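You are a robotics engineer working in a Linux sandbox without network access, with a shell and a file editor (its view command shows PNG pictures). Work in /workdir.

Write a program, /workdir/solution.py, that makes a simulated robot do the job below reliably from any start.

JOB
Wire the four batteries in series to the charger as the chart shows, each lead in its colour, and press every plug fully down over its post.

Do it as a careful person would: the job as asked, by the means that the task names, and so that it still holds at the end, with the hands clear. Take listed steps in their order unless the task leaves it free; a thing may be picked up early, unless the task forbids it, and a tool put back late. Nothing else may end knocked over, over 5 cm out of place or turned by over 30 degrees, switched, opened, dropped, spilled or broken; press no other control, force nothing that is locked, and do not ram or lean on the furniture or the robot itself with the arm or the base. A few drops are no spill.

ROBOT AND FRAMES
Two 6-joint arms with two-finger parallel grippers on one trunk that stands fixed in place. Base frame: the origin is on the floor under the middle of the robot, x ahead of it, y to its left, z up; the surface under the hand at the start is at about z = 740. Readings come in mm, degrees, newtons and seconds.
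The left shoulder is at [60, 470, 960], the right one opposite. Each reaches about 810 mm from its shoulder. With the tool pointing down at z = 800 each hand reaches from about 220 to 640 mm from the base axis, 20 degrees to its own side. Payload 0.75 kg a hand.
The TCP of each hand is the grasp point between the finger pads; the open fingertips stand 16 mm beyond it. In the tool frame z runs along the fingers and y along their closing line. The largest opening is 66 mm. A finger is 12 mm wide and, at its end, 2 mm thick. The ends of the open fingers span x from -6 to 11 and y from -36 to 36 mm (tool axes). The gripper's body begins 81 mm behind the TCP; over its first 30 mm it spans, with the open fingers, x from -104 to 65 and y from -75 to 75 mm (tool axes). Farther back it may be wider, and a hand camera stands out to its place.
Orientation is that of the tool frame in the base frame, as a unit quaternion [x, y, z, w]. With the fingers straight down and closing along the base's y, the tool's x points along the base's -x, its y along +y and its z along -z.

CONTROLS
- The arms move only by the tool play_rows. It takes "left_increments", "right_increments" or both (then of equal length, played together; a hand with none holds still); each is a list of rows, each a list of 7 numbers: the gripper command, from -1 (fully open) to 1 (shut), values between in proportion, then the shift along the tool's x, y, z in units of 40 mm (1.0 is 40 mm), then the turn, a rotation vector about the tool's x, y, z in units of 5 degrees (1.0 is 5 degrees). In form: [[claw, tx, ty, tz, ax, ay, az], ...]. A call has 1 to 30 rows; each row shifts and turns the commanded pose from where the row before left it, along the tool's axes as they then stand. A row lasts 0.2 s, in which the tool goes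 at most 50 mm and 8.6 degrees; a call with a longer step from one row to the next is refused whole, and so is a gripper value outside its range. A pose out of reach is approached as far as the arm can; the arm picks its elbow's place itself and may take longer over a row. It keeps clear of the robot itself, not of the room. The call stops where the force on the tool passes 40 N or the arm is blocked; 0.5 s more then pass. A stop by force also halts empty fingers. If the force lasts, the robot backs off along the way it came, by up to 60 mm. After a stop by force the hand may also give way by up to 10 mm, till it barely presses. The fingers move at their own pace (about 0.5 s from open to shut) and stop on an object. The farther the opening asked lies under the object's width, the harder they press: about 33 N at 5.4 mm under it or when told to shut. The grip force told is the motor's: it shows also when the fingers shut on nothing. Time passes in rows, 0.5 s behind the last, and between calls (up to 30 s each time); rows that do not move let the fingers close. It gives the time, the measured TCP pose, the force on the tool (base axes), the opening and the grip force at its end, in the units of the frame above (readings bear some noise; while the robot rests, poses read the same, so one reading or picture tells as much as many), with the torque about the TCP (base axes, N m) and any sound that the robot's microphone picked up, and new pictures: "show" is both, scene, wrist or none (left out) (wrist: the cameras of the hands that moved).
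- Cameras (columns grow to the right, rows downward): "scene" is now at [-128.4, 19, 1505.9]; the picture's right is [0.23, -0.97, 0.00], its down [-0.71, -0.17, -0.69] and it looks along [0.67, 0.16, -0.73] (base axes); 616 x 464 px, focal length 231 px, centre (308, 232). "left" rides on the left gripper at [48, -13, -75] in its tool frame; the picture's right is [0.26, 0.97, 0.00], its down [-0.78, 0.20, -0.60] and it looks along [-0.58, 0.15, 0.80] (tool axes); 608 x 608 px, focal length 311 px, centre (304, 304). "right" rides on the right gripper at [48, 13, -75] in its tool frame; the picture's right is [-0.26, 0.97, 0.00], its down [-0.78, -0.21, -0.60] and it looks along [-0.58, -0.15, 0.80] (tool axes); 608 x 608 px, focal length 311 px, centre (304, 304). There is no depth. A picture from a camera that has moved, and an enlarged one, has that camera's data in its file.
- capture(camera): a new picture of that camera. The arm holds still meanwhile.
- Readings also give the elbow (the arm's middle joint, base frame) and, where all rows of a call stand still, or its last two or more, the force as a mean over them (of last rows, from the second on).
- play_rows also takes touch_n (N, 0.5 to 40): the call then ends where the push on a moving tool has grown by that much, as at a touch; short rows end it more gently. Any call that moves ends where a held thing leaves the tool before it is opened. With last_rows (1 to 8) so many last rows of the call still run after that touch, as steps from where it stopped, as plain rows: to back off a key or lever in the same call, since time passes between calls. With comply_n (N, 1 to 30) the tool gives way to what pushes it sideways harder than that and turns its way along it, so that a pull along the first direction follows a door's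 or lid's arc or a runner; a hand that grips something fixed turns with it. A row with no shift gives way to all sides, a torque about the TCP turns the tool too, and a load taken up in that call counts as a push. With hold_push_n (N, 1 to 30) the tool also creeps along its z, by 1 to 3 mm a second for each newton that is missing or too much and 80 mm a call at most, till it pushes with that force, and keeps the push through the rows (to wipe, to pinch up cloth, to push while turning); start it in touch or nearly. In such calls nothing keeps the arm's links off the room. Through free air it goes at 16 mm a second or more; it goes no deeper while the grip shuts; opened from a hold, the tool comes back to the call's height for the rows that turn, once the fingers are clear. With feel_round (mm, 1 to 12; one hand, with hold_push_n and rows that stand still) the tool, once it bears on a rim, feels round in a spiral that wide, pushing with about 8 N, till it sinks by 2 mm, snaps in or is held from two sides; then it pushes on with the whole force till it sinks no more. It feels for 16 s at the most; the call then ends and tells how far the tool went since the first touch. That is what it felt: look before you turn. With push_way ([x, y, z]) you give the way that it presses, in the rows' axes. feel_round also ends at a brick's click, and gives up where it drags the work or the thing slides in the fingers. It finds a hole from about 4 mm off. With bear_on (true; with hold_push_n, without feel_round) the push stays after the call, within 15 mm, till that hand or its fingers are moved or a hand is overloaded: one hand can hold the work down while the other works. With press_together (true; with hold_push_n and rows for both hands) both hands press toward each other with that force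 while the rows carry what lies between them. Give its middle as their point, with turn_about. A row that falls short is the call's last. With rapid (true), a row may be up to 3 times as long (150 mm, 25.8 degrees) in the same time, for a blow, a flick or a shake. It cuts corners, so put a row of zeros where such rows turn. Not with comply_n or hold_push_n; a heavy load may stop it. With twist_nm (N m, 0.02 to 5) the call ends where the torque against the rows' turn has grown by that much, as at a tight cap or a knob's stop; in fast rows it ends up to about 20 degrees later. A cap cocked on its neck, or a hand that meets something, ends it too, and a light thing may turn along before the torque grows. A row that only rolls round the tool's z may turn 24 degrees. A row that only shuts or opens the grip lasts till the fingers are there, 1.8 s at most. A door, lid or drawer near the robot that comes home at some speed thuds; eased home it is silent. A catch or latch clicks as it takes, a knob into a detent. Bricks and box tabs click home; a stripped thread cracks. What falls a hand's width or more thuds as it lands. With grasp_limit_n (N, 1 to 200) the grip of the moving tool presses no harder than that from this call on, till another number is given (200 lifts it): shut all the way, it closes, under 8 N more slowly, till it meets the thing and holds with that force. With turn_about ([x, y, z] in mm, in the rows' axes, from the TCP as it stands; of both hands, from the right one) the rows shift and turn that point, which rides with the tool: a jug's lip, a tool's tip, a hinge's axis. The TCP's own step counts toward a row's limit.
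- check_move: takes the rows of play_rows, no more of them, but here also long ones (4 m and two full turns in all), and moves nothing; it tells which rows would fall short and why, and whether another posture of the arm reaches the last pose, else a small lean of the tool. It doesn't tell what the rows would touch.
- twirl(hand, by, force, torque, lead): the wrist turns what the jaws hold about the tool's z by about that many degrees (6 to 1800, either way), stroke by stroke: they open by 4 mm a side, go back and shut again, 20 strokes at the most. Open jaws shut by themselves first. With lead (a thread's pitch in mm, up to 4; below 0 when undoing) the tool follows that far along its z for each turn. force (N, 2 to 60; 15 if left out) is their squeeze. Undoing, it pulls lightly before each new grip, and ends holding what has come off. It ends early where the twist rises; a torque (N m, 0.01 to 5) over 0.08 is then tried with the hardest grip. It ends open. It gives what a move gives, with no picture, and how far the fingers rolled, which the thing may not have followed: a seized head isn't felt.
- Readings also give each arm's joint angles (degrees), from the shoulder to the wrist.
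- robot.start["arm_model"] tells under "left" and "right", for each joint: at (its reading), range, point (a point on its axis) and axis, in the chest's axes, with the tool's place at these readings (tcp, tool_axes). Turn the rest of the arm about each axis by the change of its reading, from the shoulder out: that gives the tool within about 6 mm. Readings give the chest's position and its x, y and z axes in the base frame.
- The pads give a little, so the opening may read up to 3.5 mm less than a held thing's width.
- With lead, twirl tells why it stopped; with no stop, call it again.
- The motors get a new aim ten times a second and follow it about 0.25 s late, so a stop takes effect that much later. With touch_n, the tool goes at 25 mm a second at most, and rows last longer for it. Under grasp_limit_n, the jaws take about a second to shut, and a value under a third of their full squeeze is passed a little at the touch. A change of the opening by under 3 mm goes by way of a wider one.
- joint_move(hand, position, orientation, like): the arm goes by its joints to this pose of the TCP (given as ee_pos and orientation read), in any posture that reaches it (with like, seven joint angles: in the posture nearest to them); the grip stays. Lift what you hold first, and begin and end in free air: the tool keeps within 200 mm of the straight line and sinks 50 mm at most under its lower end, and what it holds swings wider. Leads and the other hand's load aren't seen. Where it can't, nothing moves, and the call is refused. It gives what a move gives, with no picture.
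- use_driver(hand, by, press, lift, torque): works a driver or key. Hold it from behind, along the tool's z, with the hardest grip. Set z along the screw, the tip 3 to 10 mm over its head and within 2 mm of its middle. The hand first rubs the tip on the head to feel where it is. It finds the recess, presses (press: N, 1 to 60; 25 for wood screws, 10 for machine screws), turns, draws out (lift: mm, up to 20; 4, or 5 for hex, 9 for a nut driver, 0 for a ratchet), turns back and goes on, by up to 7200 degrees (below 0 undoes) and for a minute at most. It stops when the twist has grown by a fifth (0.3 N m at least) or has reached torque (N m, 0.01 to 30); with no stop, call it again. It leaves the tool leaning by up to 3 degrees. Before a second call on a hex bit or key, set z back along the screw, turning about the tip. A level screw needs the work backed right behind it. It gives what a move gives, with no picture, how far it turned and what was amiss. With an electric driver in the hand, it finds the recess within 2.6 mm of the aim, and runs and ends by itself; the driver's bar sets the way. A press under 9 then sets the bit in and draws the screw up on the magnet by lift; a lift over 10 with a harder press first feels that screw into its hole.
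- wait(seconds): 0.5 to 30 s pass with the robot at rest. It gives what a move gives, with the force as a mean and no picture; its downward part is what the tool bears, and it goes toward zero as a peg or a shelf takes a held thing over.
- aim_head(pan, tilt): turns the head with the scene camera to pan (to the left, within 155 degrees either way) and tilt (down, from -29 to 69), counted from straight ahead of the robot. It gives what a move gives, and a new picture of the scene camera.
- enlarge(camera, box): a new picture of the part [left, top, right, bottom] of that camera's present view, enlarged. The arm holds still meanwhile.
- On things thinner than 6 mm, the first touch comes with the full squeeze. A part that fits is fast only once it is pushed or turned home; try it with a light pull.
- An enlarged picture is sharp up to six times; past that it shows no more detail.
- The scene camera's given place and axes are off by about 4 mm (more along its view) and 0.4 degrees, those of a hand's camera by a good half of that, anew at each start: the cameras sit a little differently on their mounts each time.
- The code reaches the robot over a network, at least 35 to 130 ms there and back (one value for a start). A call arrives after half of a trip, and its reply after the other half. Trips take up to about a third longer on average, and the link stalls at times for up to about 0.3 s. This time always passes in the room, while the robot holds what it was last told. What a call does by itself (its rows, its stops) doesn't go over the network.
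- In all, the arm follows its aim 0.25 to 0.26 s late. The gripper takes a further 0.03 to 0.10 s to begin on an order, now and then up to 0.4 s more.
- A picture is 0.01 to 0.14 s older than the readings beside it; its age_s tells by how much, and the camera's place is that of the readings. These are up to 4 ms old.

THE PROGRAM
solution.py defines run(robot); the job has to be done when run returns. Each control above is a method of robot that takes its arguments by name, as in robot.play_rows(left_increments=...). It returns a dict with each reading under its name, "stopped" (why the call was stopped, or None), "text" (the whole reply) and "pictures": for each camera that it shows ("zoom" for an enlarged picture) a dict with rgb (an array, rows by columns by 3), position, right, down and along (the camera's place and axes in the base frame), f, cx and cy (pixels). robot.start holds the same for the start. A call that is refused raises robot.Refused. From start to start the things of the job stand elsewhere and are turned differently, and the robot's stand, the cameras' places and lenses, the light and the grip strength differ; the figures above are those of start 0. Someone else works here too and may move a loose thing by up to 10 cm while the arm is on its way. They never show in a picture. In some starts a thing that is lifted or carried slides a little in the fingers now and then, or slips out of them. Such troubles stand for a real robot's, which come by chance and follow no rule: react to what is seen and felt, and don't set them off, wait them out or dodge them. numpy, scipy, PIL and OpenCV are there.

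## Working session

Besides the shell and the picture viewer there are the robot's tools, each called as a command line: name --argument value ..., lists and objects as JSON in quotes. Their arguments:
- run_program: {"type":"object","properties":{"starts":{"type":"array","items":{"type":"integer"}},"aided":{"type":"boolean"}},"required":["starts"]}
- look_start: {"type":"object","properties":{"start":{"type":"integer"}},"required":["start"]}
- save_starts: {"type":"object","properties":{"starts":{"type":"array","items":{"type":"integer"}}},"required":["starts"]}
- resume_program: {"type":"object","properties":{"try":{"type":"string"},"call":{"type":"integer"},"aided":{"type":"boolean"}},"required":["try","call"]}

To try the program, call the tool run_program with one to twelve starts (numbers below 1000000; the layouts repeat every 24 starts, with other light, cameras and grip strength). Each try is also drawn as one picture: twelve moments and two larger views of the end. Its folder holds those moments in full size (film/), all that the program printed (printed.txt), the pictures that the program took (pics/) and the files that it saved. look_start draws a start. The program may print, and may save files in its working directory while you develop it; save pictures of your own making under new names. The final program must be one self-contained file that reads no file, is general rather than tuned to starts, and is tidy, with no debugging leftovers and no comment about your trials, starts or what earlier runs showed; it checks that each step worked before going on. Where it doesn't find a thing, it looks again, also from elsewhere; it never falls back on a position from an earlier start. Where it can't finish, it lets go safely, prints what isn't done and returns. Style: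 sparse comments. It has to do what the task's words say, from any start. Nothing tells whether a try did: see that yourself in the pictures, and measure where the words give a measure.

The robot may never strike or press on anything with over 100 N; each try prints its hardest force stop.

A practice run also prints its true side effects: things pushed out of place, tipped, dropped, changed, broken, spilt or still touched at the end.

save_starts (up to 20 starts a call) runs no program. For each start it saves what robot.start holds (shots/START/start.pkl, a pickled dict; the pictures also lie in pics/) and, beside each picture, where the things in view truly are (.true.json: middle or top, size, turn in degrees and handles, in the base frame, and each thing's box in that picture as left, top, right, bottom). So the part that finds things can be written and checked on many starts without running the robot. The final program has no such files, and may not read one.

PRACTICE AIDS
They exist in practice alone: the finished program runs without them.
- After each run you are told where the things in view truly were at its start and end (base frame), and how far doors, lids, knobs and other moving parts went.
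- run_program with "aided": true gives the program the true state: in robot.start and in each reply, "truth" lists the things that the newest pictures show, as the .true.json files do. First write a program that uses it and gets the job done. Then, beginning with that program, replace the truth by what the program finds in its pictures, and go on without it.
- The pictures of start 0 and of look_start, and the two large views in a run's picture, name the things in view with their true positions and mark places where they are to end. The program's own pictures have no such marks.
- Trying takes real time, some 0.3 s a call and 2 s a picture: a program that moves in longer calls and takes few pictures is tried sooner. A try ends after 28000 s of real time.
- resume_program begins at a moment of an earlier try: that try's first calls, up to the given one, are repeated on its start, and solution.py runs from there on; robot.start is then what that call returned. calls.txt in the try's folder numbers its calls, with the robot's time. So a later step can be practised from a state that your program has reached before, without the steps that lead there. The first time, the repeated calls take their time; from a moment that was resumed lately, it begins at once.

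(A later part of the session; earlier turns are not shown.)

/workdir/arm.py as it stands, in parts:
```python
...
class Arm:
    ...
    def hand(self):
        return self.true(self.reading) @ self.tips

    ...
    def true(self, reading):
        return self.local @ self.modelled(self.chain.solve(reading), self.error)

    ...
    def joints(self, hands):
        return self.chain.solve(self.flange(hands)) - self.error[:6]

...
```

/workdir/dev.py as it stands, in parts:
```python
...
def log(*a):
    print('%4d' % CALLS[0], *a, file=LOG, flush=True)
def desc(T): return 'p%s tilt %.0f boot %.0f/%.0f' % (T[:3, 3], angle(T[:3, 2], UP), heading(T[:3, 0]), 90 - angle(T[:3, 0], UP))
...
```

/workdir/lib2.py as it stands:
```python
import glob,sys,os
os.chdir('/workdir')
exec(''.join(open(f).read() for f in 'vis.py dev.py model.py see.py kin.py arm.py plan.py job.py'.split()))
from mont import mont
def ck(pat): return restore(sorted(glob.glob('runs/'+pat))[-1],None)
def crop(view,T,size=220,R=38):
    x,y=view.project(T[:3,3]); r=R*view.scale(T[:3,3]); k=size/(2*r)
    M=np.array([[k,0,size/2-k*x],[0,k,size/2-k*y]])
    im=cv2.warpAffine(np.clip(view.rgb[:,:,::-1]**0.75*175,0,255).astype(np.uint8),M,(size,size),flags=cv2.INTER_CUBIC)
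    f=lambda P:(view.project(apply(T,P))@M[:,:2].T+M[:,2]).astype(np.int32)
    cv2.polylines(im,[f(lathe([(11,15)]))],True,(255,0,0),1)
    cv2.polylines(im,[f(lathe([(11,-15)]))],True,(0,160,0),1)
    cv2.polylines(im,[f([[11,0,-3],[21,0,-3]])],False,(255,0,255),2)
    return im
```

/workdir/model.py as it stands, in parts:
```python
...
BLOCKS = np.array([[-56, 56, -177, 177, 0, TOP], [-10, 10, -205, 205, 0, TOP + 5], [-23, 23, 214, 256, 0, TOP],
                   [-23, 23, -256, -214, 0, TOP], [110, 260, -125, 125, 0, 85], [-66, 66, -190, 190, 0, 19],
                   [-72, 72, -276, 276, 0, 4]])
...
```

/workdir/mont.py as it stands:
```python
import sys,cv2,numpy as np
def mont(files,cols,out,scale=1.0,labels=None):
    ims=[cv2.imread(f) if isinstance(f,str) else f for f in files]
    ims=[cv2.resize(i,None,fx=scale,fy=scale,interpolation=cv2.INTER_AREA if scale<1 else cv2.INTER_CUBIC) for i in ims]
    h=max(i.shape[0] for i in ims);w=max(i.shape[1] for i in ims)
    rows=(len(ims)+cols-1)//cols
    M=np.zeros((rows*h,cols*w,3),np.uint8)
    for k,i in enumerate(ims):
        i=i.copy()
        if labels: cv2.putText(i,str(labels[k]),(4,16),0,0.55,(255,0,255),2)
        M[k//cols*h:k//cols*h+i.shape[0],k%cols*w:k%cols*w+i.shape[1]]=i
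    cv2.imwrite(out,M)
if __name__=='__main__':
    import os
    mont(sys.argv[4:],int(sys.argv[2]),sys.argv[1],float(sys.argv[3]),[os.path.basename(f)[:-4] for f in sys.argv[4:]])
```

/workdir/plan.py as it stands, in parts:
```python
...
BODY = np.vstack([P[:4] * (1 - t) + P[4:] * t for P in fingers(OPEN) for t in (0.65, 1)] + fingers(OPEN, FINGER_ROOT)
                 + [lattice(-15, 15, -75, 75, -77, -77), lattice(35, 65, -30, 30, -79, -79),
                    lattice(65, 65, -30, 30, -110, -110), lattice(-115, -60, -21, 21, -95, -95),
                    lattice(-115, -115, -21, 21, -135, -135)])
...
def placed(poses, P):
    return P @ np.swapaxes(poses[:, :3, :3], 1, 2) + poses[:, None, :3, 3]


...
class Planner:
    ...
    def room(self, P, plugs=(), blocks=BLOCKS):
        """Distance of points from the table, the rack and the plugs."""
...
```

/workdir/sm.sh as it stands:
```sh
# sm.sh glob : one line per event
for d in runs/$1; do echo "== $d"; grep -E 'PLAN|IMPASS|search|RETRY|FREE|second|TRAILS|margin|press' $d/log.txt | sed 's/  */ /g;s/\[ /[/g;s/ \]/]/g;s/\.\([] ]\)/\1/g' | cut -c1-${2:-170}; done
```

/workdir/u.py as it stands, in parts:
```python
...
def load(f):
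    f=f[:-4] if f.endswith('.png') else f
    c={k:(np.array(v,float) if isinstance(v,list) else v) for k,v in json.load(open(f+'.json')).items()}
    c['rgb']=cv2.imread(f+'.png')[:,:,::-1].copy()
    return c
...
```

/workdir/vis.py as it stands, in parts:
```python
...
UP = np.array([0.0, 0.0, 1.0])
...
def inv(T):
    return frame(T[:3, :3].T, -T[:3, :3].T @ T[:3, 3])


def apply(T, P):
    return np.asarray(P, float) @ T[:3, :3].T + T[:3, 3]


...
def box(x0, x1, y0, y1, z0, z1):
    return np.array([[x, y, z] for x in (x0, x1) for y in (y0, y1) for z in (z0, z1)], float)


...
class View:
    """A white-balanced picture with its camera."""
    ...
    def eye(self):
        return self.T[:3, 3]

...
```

```bash
cd /workdir; sh sm.sh '035_start65' 200
```

```text
== runs/035_start65
 6 PLAN right black p[449.4 -451.9 755.5] tilt 3 boot 89/-2 -> charger - boot 110 lay 155 cost 4.7 grip az -0 tilt 30 [-11 43 101 36 47 -131]
 34 press [-0.1 -0.6 0.3] F [10.9 4.6 17.9]
 42 FREE charger - D 161 az 149 p[413.5 -159.9 751] tilt 90 boot 34/66 top rel -24 share 0.70 link 0.87
 42 second inf stand inf
 42 PLAN right black p[551 -243.7 850] tilt 0 boot 106/0 -> charger - boot 160 lay -155 cost 6.7 grip az -30 tilt 20 [20 48 65 16 58 -65]
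 66 press [-0.7 -3.4 -0.2] F [-15 -6.7 23.1]
 74 FREE charger - D 158 az -164 p[399.4 -288.5 751] tilt 90 boot 54/6 top rel -53 share 0.63 link 0.92
 74 second inf stand inf
 74 PLAN right black p[551 -243.7 850] tilt 0 boot 167/0 -> charger - boot 120 lay 165 cost 9.5 grip az -30 tilt 15 [21 62 38 9 87 -117]
 99 press [-1.1 -0.6 0.5] F [-5.8 -1.8 31.5]
 106 FREE charger - D 164 az 158 p[399 -181.2 751] tilt 90 boot 36/64 top rel -32 share 0.64 link 0.88
 106 second inf stand inf
 106 PLAN right black p[551 -243.7 850] tilt 0 boot 119/0 -> charger - boot -60 lay -105 cost 10.5 grip az 180 tilt 30 [37 59 48 -35 79 106]
 107 RETRY the rack is not in sight
 113 FREE charger - D 164 az 158 p[399.1 -181.4 751] tilt 90 boot 36/54 top rel -32 share 0.65 link 0.88
 113 second inf stand inf
 113 PLAN right black p[551 -243.7 850] tilt 0 boot 119/0 -> charger - boot 160 lay -155 cost 10.7 grip az -30 tilt 20 [19 51 60 17 64 -77]
 133 RETRY the black plug did not stay on charger -
 140 FREE charger - D 156 az -162 p[402.5 -291 751] tilt 90 boot 55/14 top rel -52 share 0.62 link 0.92
 140 PLAN right black p[551 -243.7 850] tilt 0 boot 160/0 -> charger - boot 160 cost 1.6 grip az -150 tilt 20 [28 44 73 -12 45 23]
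 148 press [-0.9 0.3 -0.3] F [0.1 0.2 26.6]
 155 FREE charger - D 156 az -162 p[402.3 -291.1 751] tilt 90 boot 57/17 top rel -51 share 0.68 link 0.93
 155 second inf stand inf
 155 PLAN right black p[551 -243.7 850] tilt 0 boot 159/0 -> charger - boot -60 lay -105 cost 10.6 grip az 180 tilt 25 [33 46 70 -30 52 69]
 181 press [1.6 -4.4 -0.1] F [1 -0.9 27.4]
 189 FREE charger - D 157 az -98 p[529.8 -398.8 751] tilt 90 boot 48/-8 top rel 55 share 0.70 link 0.82
 189 PLAN right black p[529.8 -398.8 751] tilt 90 boot 48/-8 -> 4 - boot 30 cost 6.1 grip az -80 tilt 60 [-0 70 47 17 85 36]
 212 press [-2.2 3.8 -0] F [3.3 5.1 30.1]
 220 PLAN right yellow p[327 -46.8 755.1] tilt 1 boot -71/-0 -> 3 - boot -80 lay -125 cost 4.7 grip az 180 tilt 35 [47 51 86 51 39 -106]
 249 press [-0.7 0.2 -1.2] F [-9.4 -6 23.2]
 256 FREE 3 - D 165 az -117 p[433.2 -203.3 751] tilt 90 boot -5/35 top rel 22 share 0.68 link 0.98
 256 PLAN right yellow p[433.2 -203.3 751] tilt 90 boot -5/35 -> 4 + boot -150 cost 6.0 grip az -120 tilt 50 [21 47 103 76 35 43]
 279 press [-13.6 9.8 -14.4] F [-0.9 0.2 9.3]
 286 press [-4.8 5.1 -0.3] F [-4.1 -3.7 32.2]
 293 PLAN left yellow p[347 258.6 755.4] tilt 2 boot -95/-0 -> 2 - boot -90 lay -135 cost 9.0 grip az 10 tilt 30 [-23 34 122 -73 25 132]
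 331 press [-0.4 1.3 -1.2] F [-5.1 3.3 13.7]
 338 FREE 2 - D 167 az -124 p[413.8 -100 751] tilt 90 boot -0/10 top rel 34 share 0.38 link 0.97
 338 second inf stand inf
 338 PLAN left yellow p[507.2 38.6 850] tilt 0 boot -92/0 -> 2 - boot -90 lay -135 cost 11.4 grip az -0 tilt 30 [-37 62 42 -26 61 64]
 383 press [-0.7 -0.2 -0.5] F [-15.5 12.8 27]
 390 FREE 2 - D 158 az -124 p[418.5 -92.8 751] tilt 90 boot -10/40 top rel 24 share 0.59 link 0.97
 390 second inf stand inf
 390 PLAN left yellow p[507.2 38.6 850] tilt 0 boot -90/0 -> 2 - boot -110 lay -155 cost 13.3 grip az 10 tilt 35 [-37 56 54 -30 47 58]
 418 press [0.5 0.6 -0.9] F [11.6 -10.3 17.2]
 426 FREE 2 - D 179 az -115 p[431.9 -123.6 755.4] tilt 2 boot 83/0 top rel -69 share 0.79 link 0.97
 426 PLAN right yellow p[431.9 -123.6 755.4] tilt 2 boot 83/0 -> 3 + boot 170 cost 3.3 grip az -120 tilt 35 [58 60 66 -46 64 119]
 453 press [-1.3 -1.2 -0.2] F [-9.1 -8 26.3]
 460 margin -6.344599497555947 [47 34 61 6 61 177] 8/63
 460 IMPASSABLE right 1 - 20.2
 460 margin -6.344599497555947 [47 34 61 6 61 177] 8/63
 460 IMPASSABLE right 1 - 22.2
 460 PLAN right yellow p[464 -44.5 751] tilt 90 boot -87/89 -> [345 100 759.1] boot -90 lay -90 cost 6.2 grip az 180 tilt 65 [55 64 57 -32 47 -108]
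 469 RETRY the right arm stopped: stopped in row 26 (right hand): the force on the tool passed its limit at 40 N (the readings are from after the stop); the commanded pose is now the measured one
 477 PLAN left yellow p[507.2 38.6 850] tilt 0 boot -105/0 -> 2 - boot -105 cost 0.1 grip az 10 tilt 35 [-35 62 43 -33 61 72]
 485 press [-0.3 -1.2 -0.5] F [0.6 -2.2 22.2]
 492 PLAN right yellow p[357 -56.5 751] tilt 90 boot -8/18 -> 1 - boot 170 lay -145 cost 13.8 grip az -110 tilt 55 [46 48 96 67 23 80]
 499 RETRY the right arm stopped: stopped in row 24 (right hand): the held thing left the tool; the commanded pose is now the measured one
 508 search left
 510 search right
 510 RETRY no way to take a yellow lead
 515 search left
 517 search right
 517 RETRY no way to take a yellow lead
 522 search left
 524 search right
 524 RETRY no way to take a yellow lead
 529 search left
 531 search right
 531 RETRY no way to take a yellow lead
```

View /workdir/runs/035_start65/film.png

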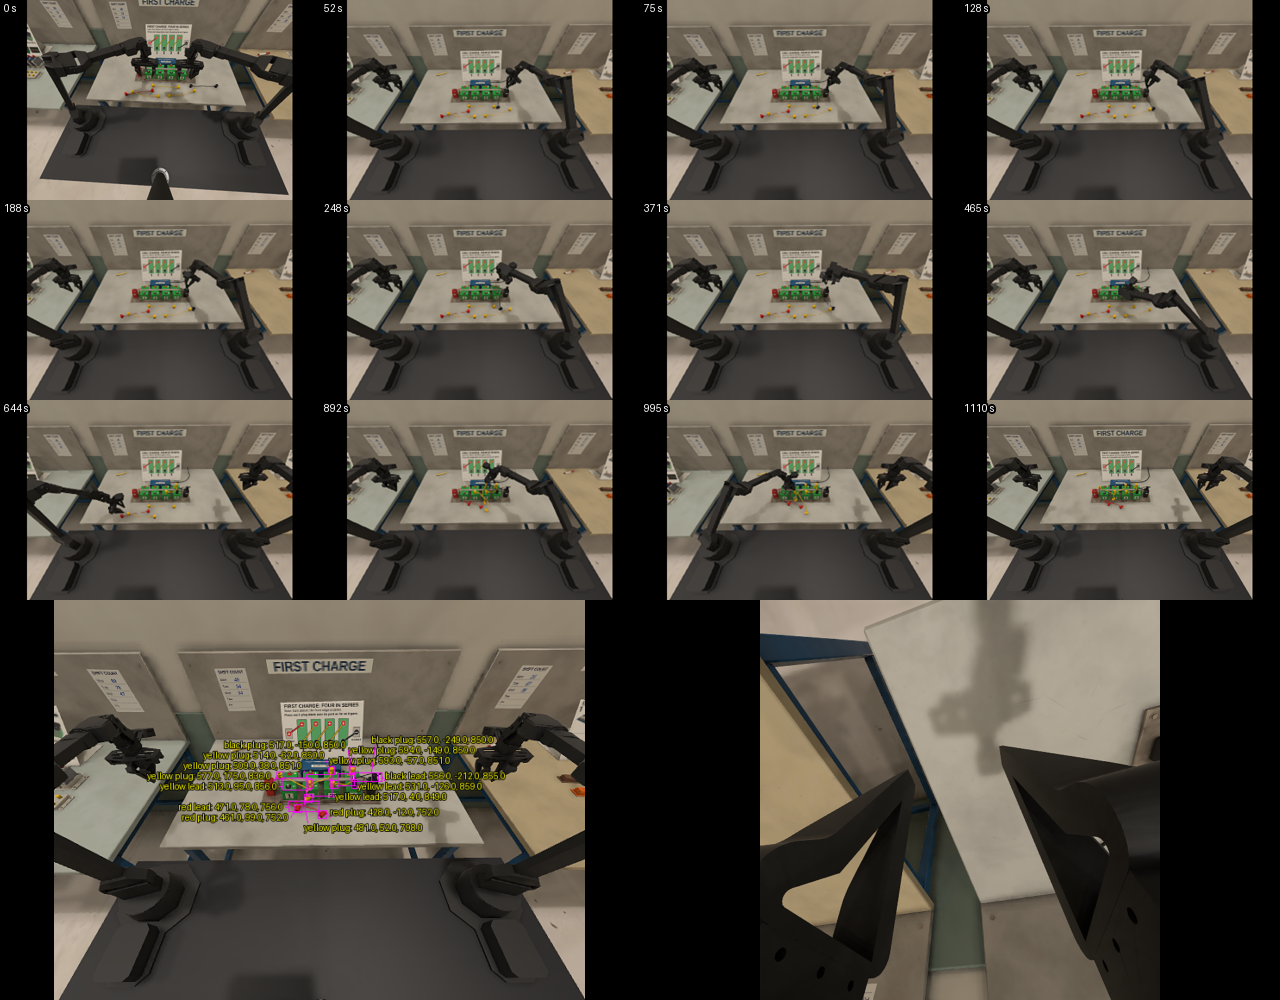

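```bash
cd /workdir; cat > sv.py <<'E'
# sv.py run [indices]: montage of the survey pictures
import sys,glob,cv2,numpy as np
from mont import mont
d=sorted(glob.glob('runs/'+sys.argv[1]+'*'))[-1]
z=sorted(glob.glob(d+'/pics/*_zoom.png'))
ims=[np.hstack([cv2.imread(f) for f in z[i:i+3]]) for i in range(0,len(z)-2,3)]
calls=[l.split()[0] for l in open(d+'/log.txt') if ' survey' in l] if glob.glob(d+'/log.txt') else range(len(ims))
idx=[int(x) for x in sys.argv[2].split(',')] if len(sys.argv)>2 else range(len(ims))
w=ims[0].shape[1]
print(len(ims),ims[0].shape,list(enumerate(calls)))
cols=int(sys.argv[3]) if len(sys.argv)>3 else 2
mont([ims[i][:,int(w*.2):int(w*.8)] for i in idx],cols,'viz/a.png',1500/cols/(w*.6),['%d:%s'%(i,calls[i]) for i in idx])
E
python3 sv.py 035_start65 0,1,2,3,7,9,10,11,12,13,14,15,16,17; awk '$1>=453 && $1<=508' runs/035_start65/log.txt | grep -v 'CAL\|proud\|  rack' | cut -c1-220
```

```text
21 (464, 1848, 3) [(0, '6'), (1, '42'), (2, '74'), (3, '106'), (4, '113'), (5, '140'), (6, '155'), (7, '189'), (8, '220'), (9, '256'), (10, '293'), (11, '338'), (12, '390'), (13, '426'), (14, '460'), (15, '477'), (16, '492'), (17, '506'), (18, '513'), (19, '520'), (20, '527')]
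 453   press [-1.3 -1.2 -0.2] F [-9.1 -8.  26.3]
 455    posted 3 + [ 0.   0.  -0.8] lean [0.1 0. ] 88/114 core 1.00
 460 survey r[420 -15]0.75/90~0.6 r[454  95]0.60/90~0.6 y[382 -60]0.68/90~0.6 y[464 -45]0.68/90~0.6
 460    route room 18 n 63
 460    margin -6.344599497555947 [ 47.  34.  61.   6.  61. 177.] 8/63
 460   IMPASSABLE right 1 - 20.2
 460    route room 18 n 63
 460    margin -6.344599497555947 [ 47.  34.  61.   6.  61. 177.] 8/63
 460   IMPASSABLE right 1 - 22.2
 460    route room 33 n 53
 460 PLAN right yellow p[464.  -44.5 751. ] tilt 90 boot -87/89 -> [345.  100.  759.1] boot -90 lay -90 cost 6.2 grip az 180 tilt 65 [  55.   64.   57.  -32.   47. -108.]
 462   inspect 0.64 p[463.4 -46.3 748.4] tilt 90 boot -92/88 off [-0.6 -1.8 -2.6]
 463   near 28 66/91 p[464.  -44.5 751. ] tilt 92 boot -132/88 miss [  1.5  -2.4 -27. ]
 464   near 0 75/108 p[464.  -44.5 751. ] tilt 92 boot -151/87 miss [ 1.1 -4.3 -3. ]
 465   near 0 80/114 p[464.  -44.5 751. ] tilt 92 boot -150/88 miss [-2.   1.4  2.8]
 466   near 0 78/111 p[464.  -44.5 751. ] tilt 92 boot -157/87 miss [-0.8  1.7  0.4]
 467   width 20.8
 468   held [ 3.8 -0.1 11.1] [-51.8   0.2 -24.6] 47/72
 469 RETRY the right arm stopped: stopped in row 26 (right hand): the force on the tool passed its limit at 40 N (the readings are from after the stop); the commanded pose is now the measured one
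 477 survey r[420 -15]0.74/90~0.6 r[454  95]0.61/90~0.6 y[357 -57]0.66/90?
 477 PLAN left yellow p[507.2  38.6 850. ] tilt 0 boot -105/0 -> 2 - boot -105  cost 0.1 grip az 10 tilt 35 [-35.  62.  43. -33.  61.  72.]
 480    posted 2 - [ 0.  -0.3  1.6] lean [-0.7 -0.2] 88/106 core 1.00
 482    sink 5 [-0.3 -1.7  1.6] [13.7 -9.7  3.8]
 483    sink 12 [-0.2 -1.  -0.4] [-2.3  0.  14.6]
 484    sink 20 [-0.  -1.  -0.7] [ 0.2 -1.9 21.6]
 485   press [-0.3 -1.2 -0.5] F [ 0.6 -2.2 22.2]
 487    posted 2 - [-0.  -0.2 -1.1] lean [-2.1  1.3] 80/97 core 1.00
 492 survey r[419 -15]0.73/90~0.6 r[454  95]0.61/90~0.6 y[357 -57]0.65/90?
 492    route room 51 n 56
 492 PLAN right yellow p[357.  -56.5 751. ] tilt 90 boot -8/18 -> 1 - boot 170 lay -145 cost 13.8 grip az -110 tilt 55 [46. 48. 96. 67. 23. 80.]
 494   inspect 0.72 p[356.6 -58.5 750.1] tilt 90 boot -9/29 off [-0.4 -2.  -0.9]
 494    route room 52 n 69
 495   near 28 75/101 p[357.  -56.5 751. ] tilt 89 boot -8/27 miss [  3.9  -1.3 -23.7]
 496   near 0 96/125 p[357.  -56.5 751. ] tilt 92 boot -11/27 miss [-0.5  0.4  0.4]
 497   width 20.4
 498   held [10.4 -0.1 15.3] [-47.6   0.4 -32. ] 75/100
 499 RETRY the right arm stopped: stopped in row 24 (right hand): the held thing left the tool; the commanded pose is now the measured one
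 506 survey r[420 -15]0.75/90~0.6 r[454  95]0.60/90~0.6
 508   search left
```

View /workdir/viz/a.png

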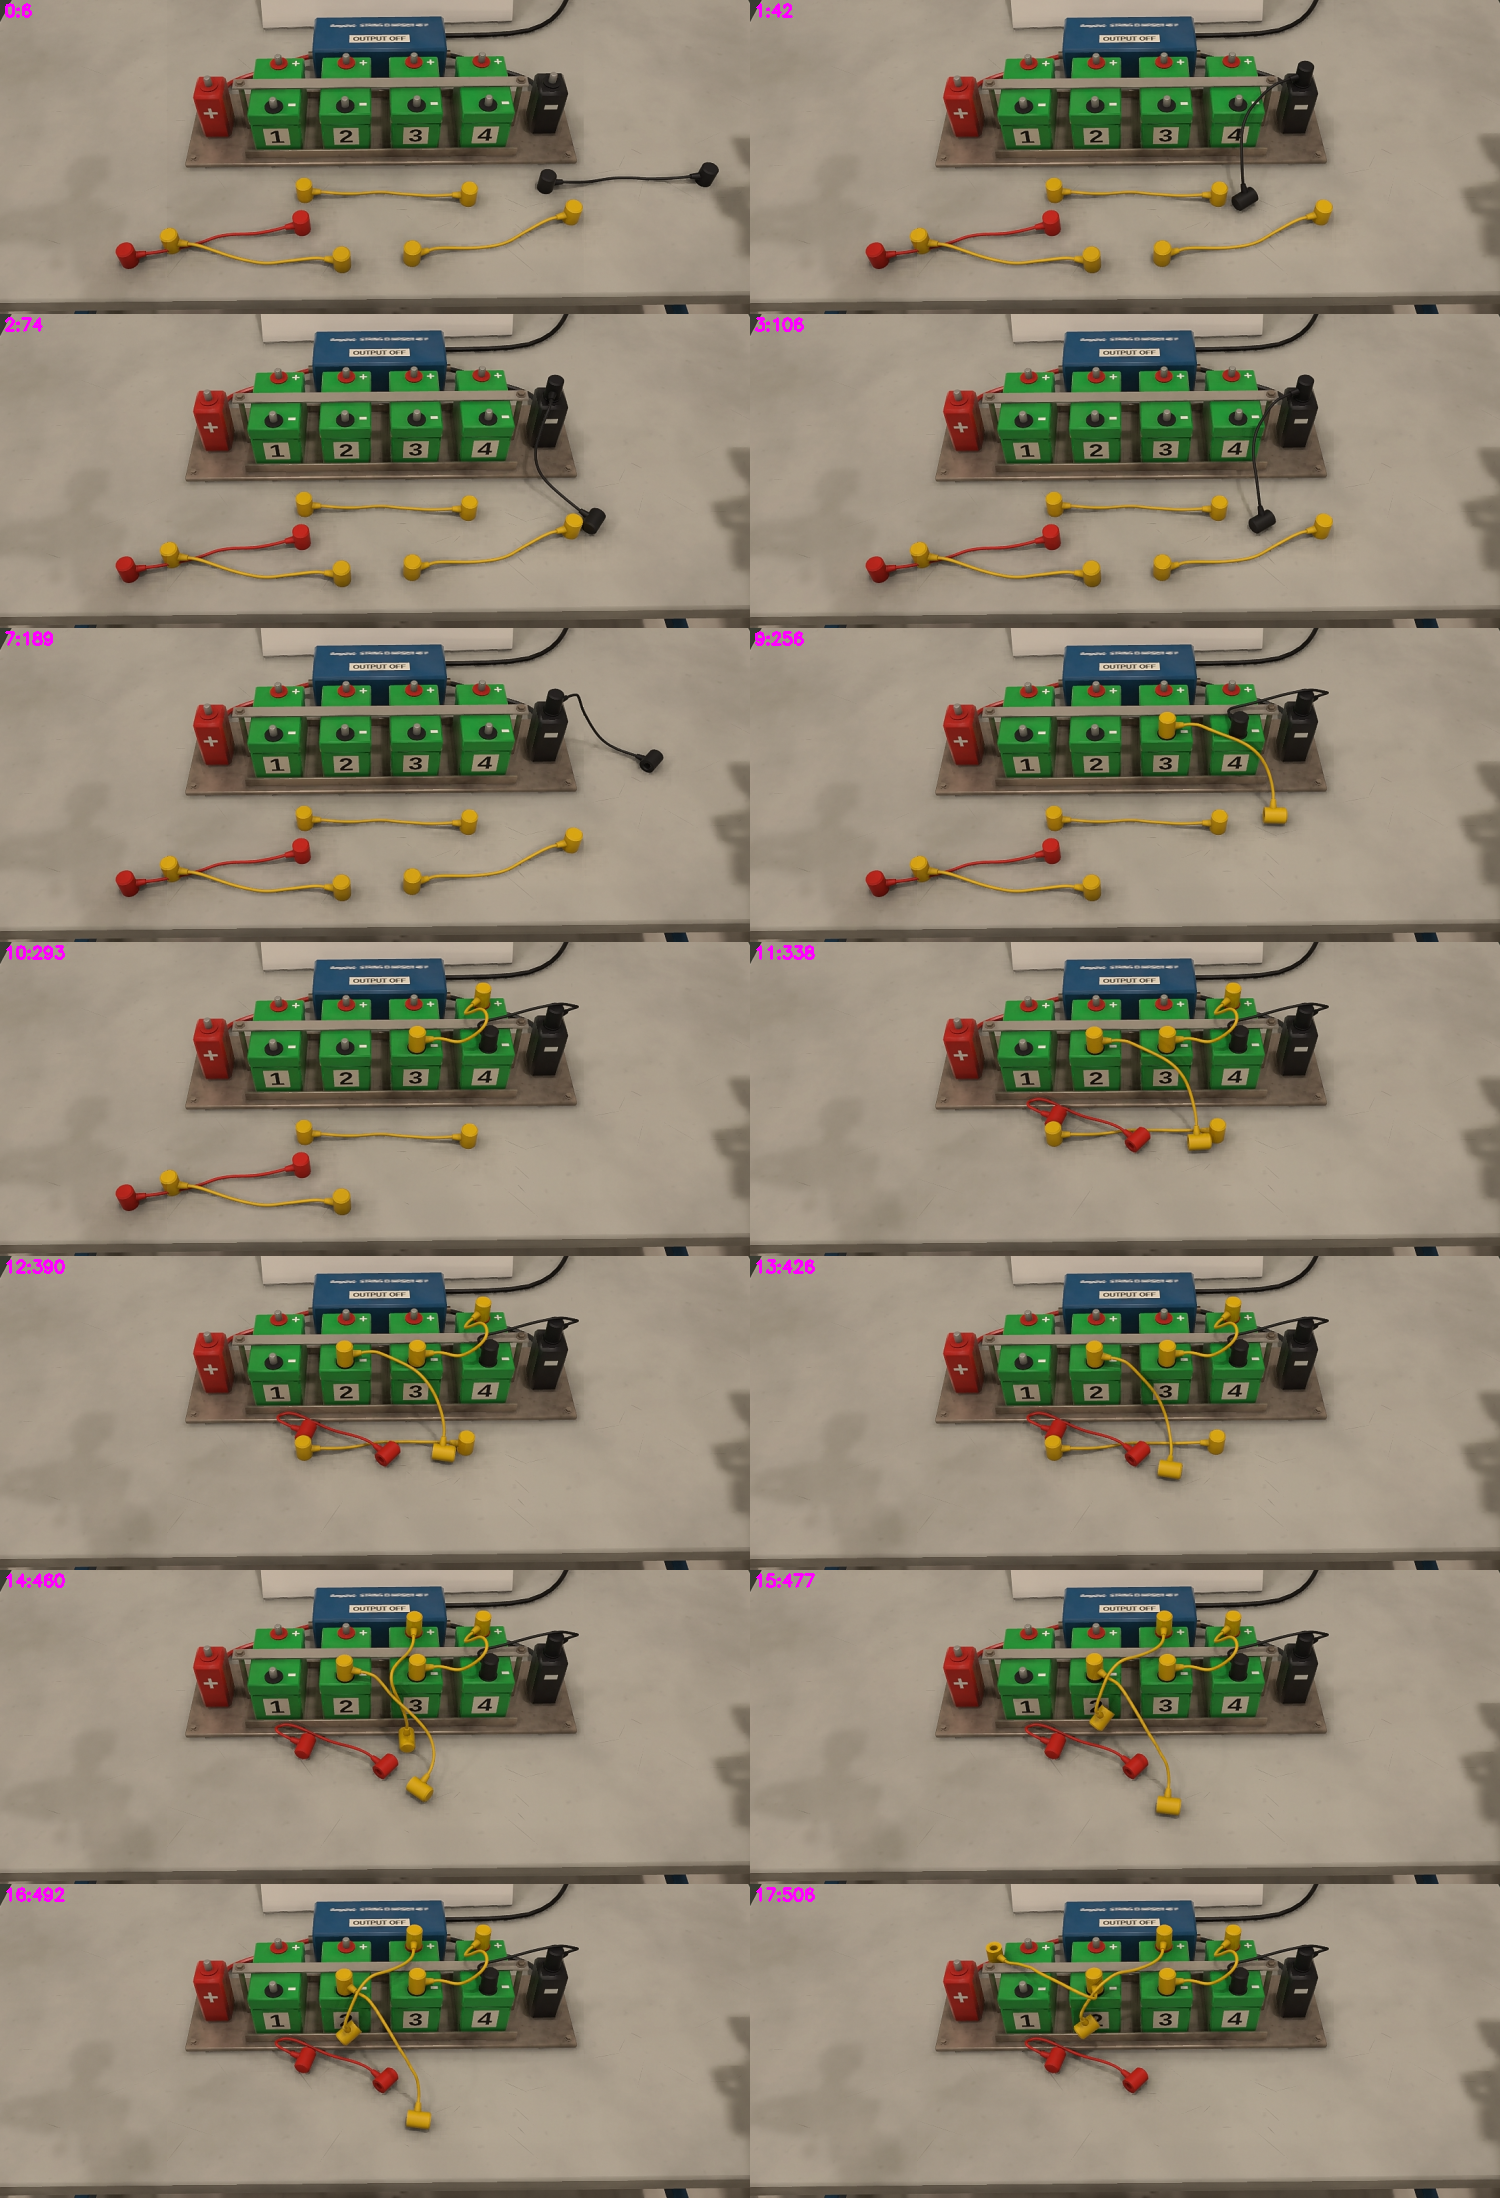

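```bash
cd /workdir; sh sm.sh '035_start62' 190; grep -B9 'RETRY' runs/035_start62/log.txt | grep -v 'CAL\|proud\|  rack' | cut -c1-150
```

```text
== runs/035_start62
 6 PLAN right black p[484.2 -391.3 755.8] tilt 4 boot 96/-2 -> 4 - boot -70 lay -115 cost 5.8 grip az 180 tilt 30 [25 51 86 -37 58 136]
 33 press [0.2 -1.7 -0.4] F [-7.2 -4.7 24.1]
 41 FREE 4 - D 156 az -108 p[463.5 -307.7 751] tilt 90 boot 36/14 top rel 55 share 0.60 link 0.92
 41 PLAN right black p[463.5 -307.7 751] tilt 90 boot 36/14 -> charger - boot 150 cost 4.3 grip az -100 tilt 50 [5 60 72 38 72 39]
 64 press [-0.9 -0.1 0.1] F [1.8 0.8 28.5]
 71 PLAN right yellow p[388.4 -184.9 755.3] tilt 2 boot 80/-0 -> 3 - boot -90 lay -135 cost 8.6 grip az 180 tilt 30 [49 61 63 -16 82 156]
 98 press [-0 -0.6 -2.3] F [9.1 8.4 16]
 105 FREE 3 - D 152 az -126 p[424.4 -187.7 751] tilt 90 boot 41/-1 top rel 76 share 0.56 link 0.98
 105 second 11.5 stand 16.0
 105 PLAN right yellow p[424.4 -187.7 751] tilt 90 boot 41/-1 -> 4 + boot 170 cost 11.5 grip az -80 tilt 50 [19 58 78 47 62 38]
 106 second inf stand 14.6
 106 PLAN right yellow p[424.4 -187.7 751] tilt 90 boot 36/-15 -> [402.2 -196.3 758.6] boot 50 cost 14.6 grip az 110 tilt -40 [17 62 74 53 70 -140]
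 109 RETRY the right arm stopped: stopped in row 6 (right hand): the force on the tool passed its limit at 40 N (the readings are from after the stop); the commanded pose is now the measured
 117 FREE 3 - D 151 az -126 p[424.4 -187.5 751] tilt 90 boot 32/-12 top rel 68 share 0.66 link 0.98
 117 PLAN right yellow p[424.4 -187.5 751] tilt 90 boot 32/-12 -> 4 + boot 170 cost 7.5 grip az -80 tilt 45 [18 61 74 48 68 51]
 118 second inf stand 16.8
 118 PLAN right yellow p[424.4 -187.5 751] tilt 90 boot 36/-16 -> [402.2 -196.3 758.6] boot 50 cost 16.8 grip az 110 tilt -40 [17 62 74 53 71 -139]
 121 TRAILS [14.9 -7.4 23.4] [-15.3 -12.8 32.1]
 122 RETRY the right arm stopped: stopped in row 6 (right hand): the force on the tool passed its limit at 46 N (the readings are from after the stop); the commanded pose is now the measured
 130 FREE 3 - D 152 az -126 p[424.3 -187.6 751] tilt 90 boot 40/0 top rel 76 share 0.56 link 0.98
 130 second 11.8 stand 16.3
 130 PLAN right yellow p[424.3 -187.6 751] tilt 90 boot 40/0 -> 4 + boot 170 cost 11.8 grip az -80 tilt 50 [19 57 79 48 62 36]
 131 second inf stand 18.7
 131 PLAN right yellow p[424.3 -187.6 751] tilt 90 boot 36/-15 -> [402.2 -196.3 758.6] boot 50 cost 18.7 grip az 110 tilt -40 [17 62 74 53 71 -139]
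 134 RETRY the right arm stopped: stopped in row 6 (right hand): the force on the tool passed its limit at 42 N (the readings are from after the stop); the commanded pose is now the measured
 142 FREE 3 - D 152 az -126 p[424.3 -187.7 751] tilt 90 boot 41/1 top rel 76 share 0.55 link 0.98
 142 second 13.4 stand 17.0
 142 PLAN right yellow p[424.3 -187.7 751] tilt 90 boot 41/1 -> 4 + boot -180 cost 13.4 grip az -80 tilt 60 [23 53 83 42 52 42]
 143 second inf stand inf
 143 PLAN right yellow p[512.8 -64.6 850] tilt 0 boot -89/0 -> 3 - boot -70 lay -115 cost 12.2 grip az 170 tilt 35 [34 54 58 35 47 -65]
 164 TRAILS [-2.2 -0.5 -13.1] [0.8 1.1 -5.9]
 170 press [-1.5 -2.9 -0.9] F [-7.5 -5 26.6]
 177 FREE 3 - D 167 az -109 p[457.6 -222 751] tilt 90 boot 50/70 top rel 69 share 0.69 link 0.98
 177 second inf stand inf
 177 PLAN right yellow p[512.8 -64.6 850] tilt 0 boot -68/0 -> 3 - boot -90 lay -135 cost 14.3 grip az 170 tilt 35 [32 62 42 37 66 -81]
 204 press [0.7 -1 -0.7] F [11.1 8.7 17.6]
 211 FREE 3 - D 153 az -129 p[417.3 -184.5 751] tilt 90 boot 42/-2 top rel 80 share 0.63 link 0.98
 211 second inf stand inf
 211 PLAN right yellow p[512.8 -64.6 850] tilt 0 boot -89/0 -> 3 - boot -110 lay -155 cost 15.9 grip az 180 tilt 30 [34 59 47 30 59 -67]
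 237 press [-1.2 -1.1 -0.4] F [-8.8 -4.8 23.5]
 244 FREE 3 - D 151 az -149 p[382.5 -141.4 751] tilt 90 boot 18/-8 top rel 77 share 0.68 link 0.97
 244 PLAN right yellow p[382.5 -141.4 751] tilt 90 boot 18/-8 -> 4 + boot 170 cost 4.8 grip az -80 tilt 50 [27 50 94 62 45 51]
 267 press [0.2 0.3 1.1] F [7.2 3.2 29.9]
 275 PLAN left yellow p[324.6 -53.1 755.1] tilt 1 boot -71/0 -> 2 - boot -90 lay -135 cost 6.3 grip az 10 tilt 25 [-60 55 73 -4 30 -4]
 303 press [-0.3 3.3 -1] F [-10.7 7.8 23.2]
 310 FREE 2 - D 167 az -127 p[413.6 -103.9 751] tilt 90 boot -10/20 top rel 27 share 0.66 link 0.97
 310 PLAN right yellow p[413.6 -103.9 751] tilt 90 boot -10/20 -> 3 + boot -180 cost 5.6 grip az -110 tilt 50 [34 49 97 83 28 61]
 333 press [-1 -0 -0] F [2.7 3.2 27]
 340 PLAN left yellow p[325.5 33 755.2] tilt 1 boot 71/1 -> 1 - boot 170 lay -145 cost 5.0 grip az 180 tilt 30 [-45 50 85 -50 41 94]
 366 press [-1.3 1 -0.9] F [-6.1 5.1 27.1]
 373 FREE 1 - D 161 az -153 p[370.3 51.8 751] tilt 90 boot 80/0 top rel -38 share 0.67 link 0.96
 373 PLAN left yellow p[370.3 51.8 751] tilt 90 boot 80/0 -> 2 + boot -160 cost 5.7 grip az 90 tilt 55 [-62 50 91 55 35 74]
 399 press [1.5 2 0] F [5.2 -3.5 21.6]
 406 PLAN left red p[356.1 341.2 755.4] tilt 2 boot -66/0 -> charger + boot 170 lay -145 cost 3.5 grip az 170 tilt 25 [-30 41 103 17 60 -155]
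 435 press [-1 -0.4 -0.5] F [-7.8 2.8 24.1]
 442 press [-2.5 0.7 -0.6] F [-0.6 -0.6 32.5]
 445 RETRY the red plug does not go fully down on charger +
 451 FREE charger + D 164 az -155 p[406.7 148.8 751] tilt 90 boot 94/14 top rel -21 share 0.71 link 0.95
 451 PLAN left red p[555.4 217.8 850] tilt 0 boot 167/0 -> charger + boot 167 cost 1.6 grip az 150 tilt 35 [-19 40 83 -35 30 43]
 459 press [0.7 -0.4 -0.3] F [1.2 -1.2 21.6]
 466 FREE charger + D 164 az -155 p[406.8 148.7 751] tilt 90 boot 93/13 top rel -22 share 0.73 link 0.95
 466 PLAN left red p[406.8 148.7 751] tilt 90 boot 93/13 -> 1 + boot -180 cost 3.9 grip az 100 tilt 50 [-55 48 100 67 41 56]
 492 press [1.4 3 0.1] F [10.9 -4.1 21.8]
 105   FREE 3 - D 152 az -126 p[ 424.4 -187.7  751. ] tilt 90 boot 41/-1 top rel 76 share 0.56 link 0.98
 105   second 11.5 stand 16.0
 105    route room 11 n 31
 105 PLAN right yellow p[ 424.4 -187.7  751. ] tilt 90 boot 41/-1 -> 4 + boot 170  cost 11.5 grip az -80 tilt 50 [19. 58. 78. 47. 62. 38.]
 106   inspect 0.66 p[ 424.8 -186.   749.7] tilt 90 boot 36/-15 off [ 0.4  1.7 -1.3]
 106   second inf stand 14.6
 106    route room 5 n 16
 106 PLAN right yellow p[ 424.4 -187.7  751. ] tilt 90 boot 36/-15 -> [ 402.2 -196.3  758.6] boot 50  cost 14.6 grip az 110 tilt -40 [  17.   62.   74
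 108   inspect 0.69 p[ 424.6 -186.1  749.9] tilt 90 boot 36/-16 off [ 0.2  1.6 -1.1]
 109 RETRY the right arm stopped: stopped in row 6 (right hand): the force on the tool passed its limit at 40 N (the readings are from after the stop)
--
 117    route room 10 n 33
 117 PLAN right yellow p[ 424.4 -187.5  751. ] tilt 90 boot 32/-12 -> 4 + boot 170  cost 7.5 grip az -80 tilt 45 [18. 61. 74. 48. 68. 51.]
 118   inspect 0.68 p[ 425.2 -186.3  750.5] tilt 90 boot 36/-16 off [ 0.7  1.2 -0.5]
 118   second inf stand 16.8
 118    route room 4 n 16
 118 PLAN right yellow p[ 424.4 -187.5  751. ] tilt 90 boot 36/-16 -> [ 402.2 -196.3  758.6] boot 50  cost 16.8 grip az 110 tilt -40 [  17.   62.   74
 120   inspect 0.69 p[ 424.6 -185.6  749.9] tilt 90 boot 36/-16 off [ 0.1  1.9 -1.1]
 121    TRAILS [14.9 -7.4 23.4] [-15.3 -12.8  32.1]
 121   near 28 68/83 p[ 424.4 -187.5  751. ] tilt 90 boot 36/-11 miss [-19.6 -14.5 -49.8]
 122 RETRY the right arm stopped: stopped in row 6 (right hand): the force on the tool passed its limit at 46 N (the readings are from after the stop)
--
 130   FREE 3 - D 152 az -126 p[ 424.3 -187.6  751. ] tilt 90 boot 40/0 top rel 76 share 0.56 link 0.98
 130   second 11.8 stand 16.3
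 130    route room 12 n 31
 130 PLAN right yellow p[ 424.3 -187.6  751. ] tilt 90 boot 40/0 -> 4 + boot 170  cost 11.8 grip az -80 tilt 50 [19. 57. 79. 48. 62. 36.]
 131   inspect 0.67 p[ 425.  -186.5  750.9] tilt 90 boot 36/-15 off [ 0.7  1.2 -0.1]
 131   second inf stand 18.7
 131    route room 4 n 16
 131 PLAN right yellow p[ 424.3 -187.6  751. ] tilt 90 boot 36/-15 -> [ 402.2 -196.3  758.6] boot 50  cost 18.7 grip az 110 tilt -40 [  17.   62.   74
 133   inspect 0.69 p[ 424.6 -185.9  750. ] tilt 90 boot 36/-16 off [ 0.3  1.8 -1. ]
 134 RETRY the right arm stopped: stopped in row 6 (right hand): the force on the tool passed its limit at 42 N (the readings are from after the stop)
--
 439    sink 5 [-2.2  0.7 -0.2] [-12.7   5.8   8.1]
 440    sink 12 [-2.2  0.9 -0.4] [ 2.1 -0.8 17.3]
 441    sink 24.988259747275983 [-2.2  1.2 -0.5] [-0.5 -0.2 30.9]
 442   press [-2.5  0.7 -0.6] F [-0.6 -0.6 32.5]
 444    posted charger + [-4.9 -1.8  5.6] lean [-8.1 14.8] 30/81 core 1.00
 445 RETRY the red plug does not go fully down on charger +
```

```bash
cd /workdir; cat u.py; ls runs/035_start62/pics | awk -F_ '$1>=135 && $1<=165' | grep png | tr '\n' ' '; ls runs/035_start62/film; sed -n 106,123p runs/035_start62/calls.txt
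```

```text
import json,cv2,numpy as np
np.set_printoptions(precision=1, suppress=True, linewidth=200)
def load(f):
    f=f[:-4] if f.endswith('.png') else f
    c={k:(np.array(v,float) if isinstance(v,list) else v) for k,v in json.load(open(f+'.json')).items()}
    c['rgb']=cv2.imread(f+'.png')[:,:,::-1].copy()
    return c
def ray(c,u,v):
    d=c['along']+c['right']*(u-c['cx'])/c['f']+c['down']*(v-c['cy'])/c['f']
    return d/np.linalg.norm(d)
def onz(c,u,v,z):
    d=ray(c,u,v);return c['position']+d*(z-c['position'][2])/d[2]
def proj(c,P):
    d=np.asarray(P,float)-c['position'];z=d@c['along']
    return np.stack([c['cx']+c['f']*(d@c['right'])/z,c['cy']+c['f']*(d@c['down'])/z],-1)
141_zoom.png 142_zoom.png 143_zoom.png 144_right.png 147_right.png 148_right.png 149_right.png 156_zoom.png 157_zoom.png 158_zoom.png 159_right.png 162_right.png 163_right.png 00_0s.png
01_38s.png
02_76s.png
03_111s.png
04_177s.png
05_228s.png
06_337s.png
07_419s.png
08_582s.png
09_730s.png
10_951s.png
11_1024s.png
106 249.9 s play_rows
107 257.6 s play_rows
108 260.5 s play_rows
109 263.7 s play_rows
110 265.0 s play_rows
111 266.6 s play_rows
112 267.4 s joint_move
113 274.0 s play_rows
114 277.8 s play_rows
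115 278.0 s enlarge
116 278.0 s enlarge
117 278.1 s enlarge
118 288.8 s play_rows
119 296.6 s play_rows
120 299.9 s play_rows
121 302.9 s play_rows
122 304.7 s play_rows
123 306.1 s play_rows
```

```bash
cd /workdir; cat > t25.py <<'E'
exec(open('lib2.py').read())
from u import load
job=ck('035_start62/ck_0117_plan*')[0]; arm=job.arms[1]; arm.local=np.eye(4)
v=View(load('runs/035_start62/pics/149_right.png')); hand=arm.true(v.T@inv(arm.camera))@arm.tips
print(desc(hand), hand[:3,:3].round(2)*10, arm.joints(hand))
for post,p in job.home.items(): print(post,'top',apply(inv(hand),p.at+15*UP),'bottom',apply(inv(hand),p.at-15*UP))
for b in BLOCKS[[0,1,3]]: print(apply(inv(hand),apply(job.rack,box(*b)[1::2])))
print(job.planner.room(placed(hand[None],BODY),list(job.home.values())).min())
ims=[cv2.imread('runs/035_start62/pics/%s.png'%n) for n in ('148_right','149_right')]
s=cv2.imread('runs/035_start62/film/00_0s.png'); print(s.shape)
mont(ims+[cv2.resize(cv2.imread('runs/035_start62/pics/000_scene.png')[60:260,180:440],None,fx=2.3,fy=2.3)],3,'viz/a.png',0.8)
E
python3 t25.py
```

```text
p[ 462.1 -217.3  797.8] tilt 130 boot -31/-44 [[ 6.1 -7.2 -3.1]
 [-3.6 -6.1  7. ]
 [-7.  -3.2 -6.4]] [  14.1   56.4   75.6   54.5   70.5 -152.5]
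4 - top [-37.1 -93.3 -18. ] bottom [-16.1 -83.7   1.1]
charger - top [ 22.3 -67.  -96.2] bottom [ 43.3 -57.5 -77. ]
3 - top [ -71.5 -151.4   48.7] bottom [ -50.5 -141.9   67.9]
[[ -10.8  -51.8  -17.5]
 [-139.1 -268.5  231.3]
 [  58.1 -132.9  -52.5]
 [ -70.1 -349.6  196.3]]
[[  24.2  -69.6  -54.7]
 [-124.4 -320.6  233.4]
 [  36.5  -84.   -61. ]
 [-112.1 -335.   227.2]]
[[ 38.2 -27.3 -83.3]
 [ 22.9 -53.  -53.8]
 [ 66.5 -60.6 -97.7]
 [ 51.3 -86.3 -68.2]]
0.0
(400, 640, 3)
```

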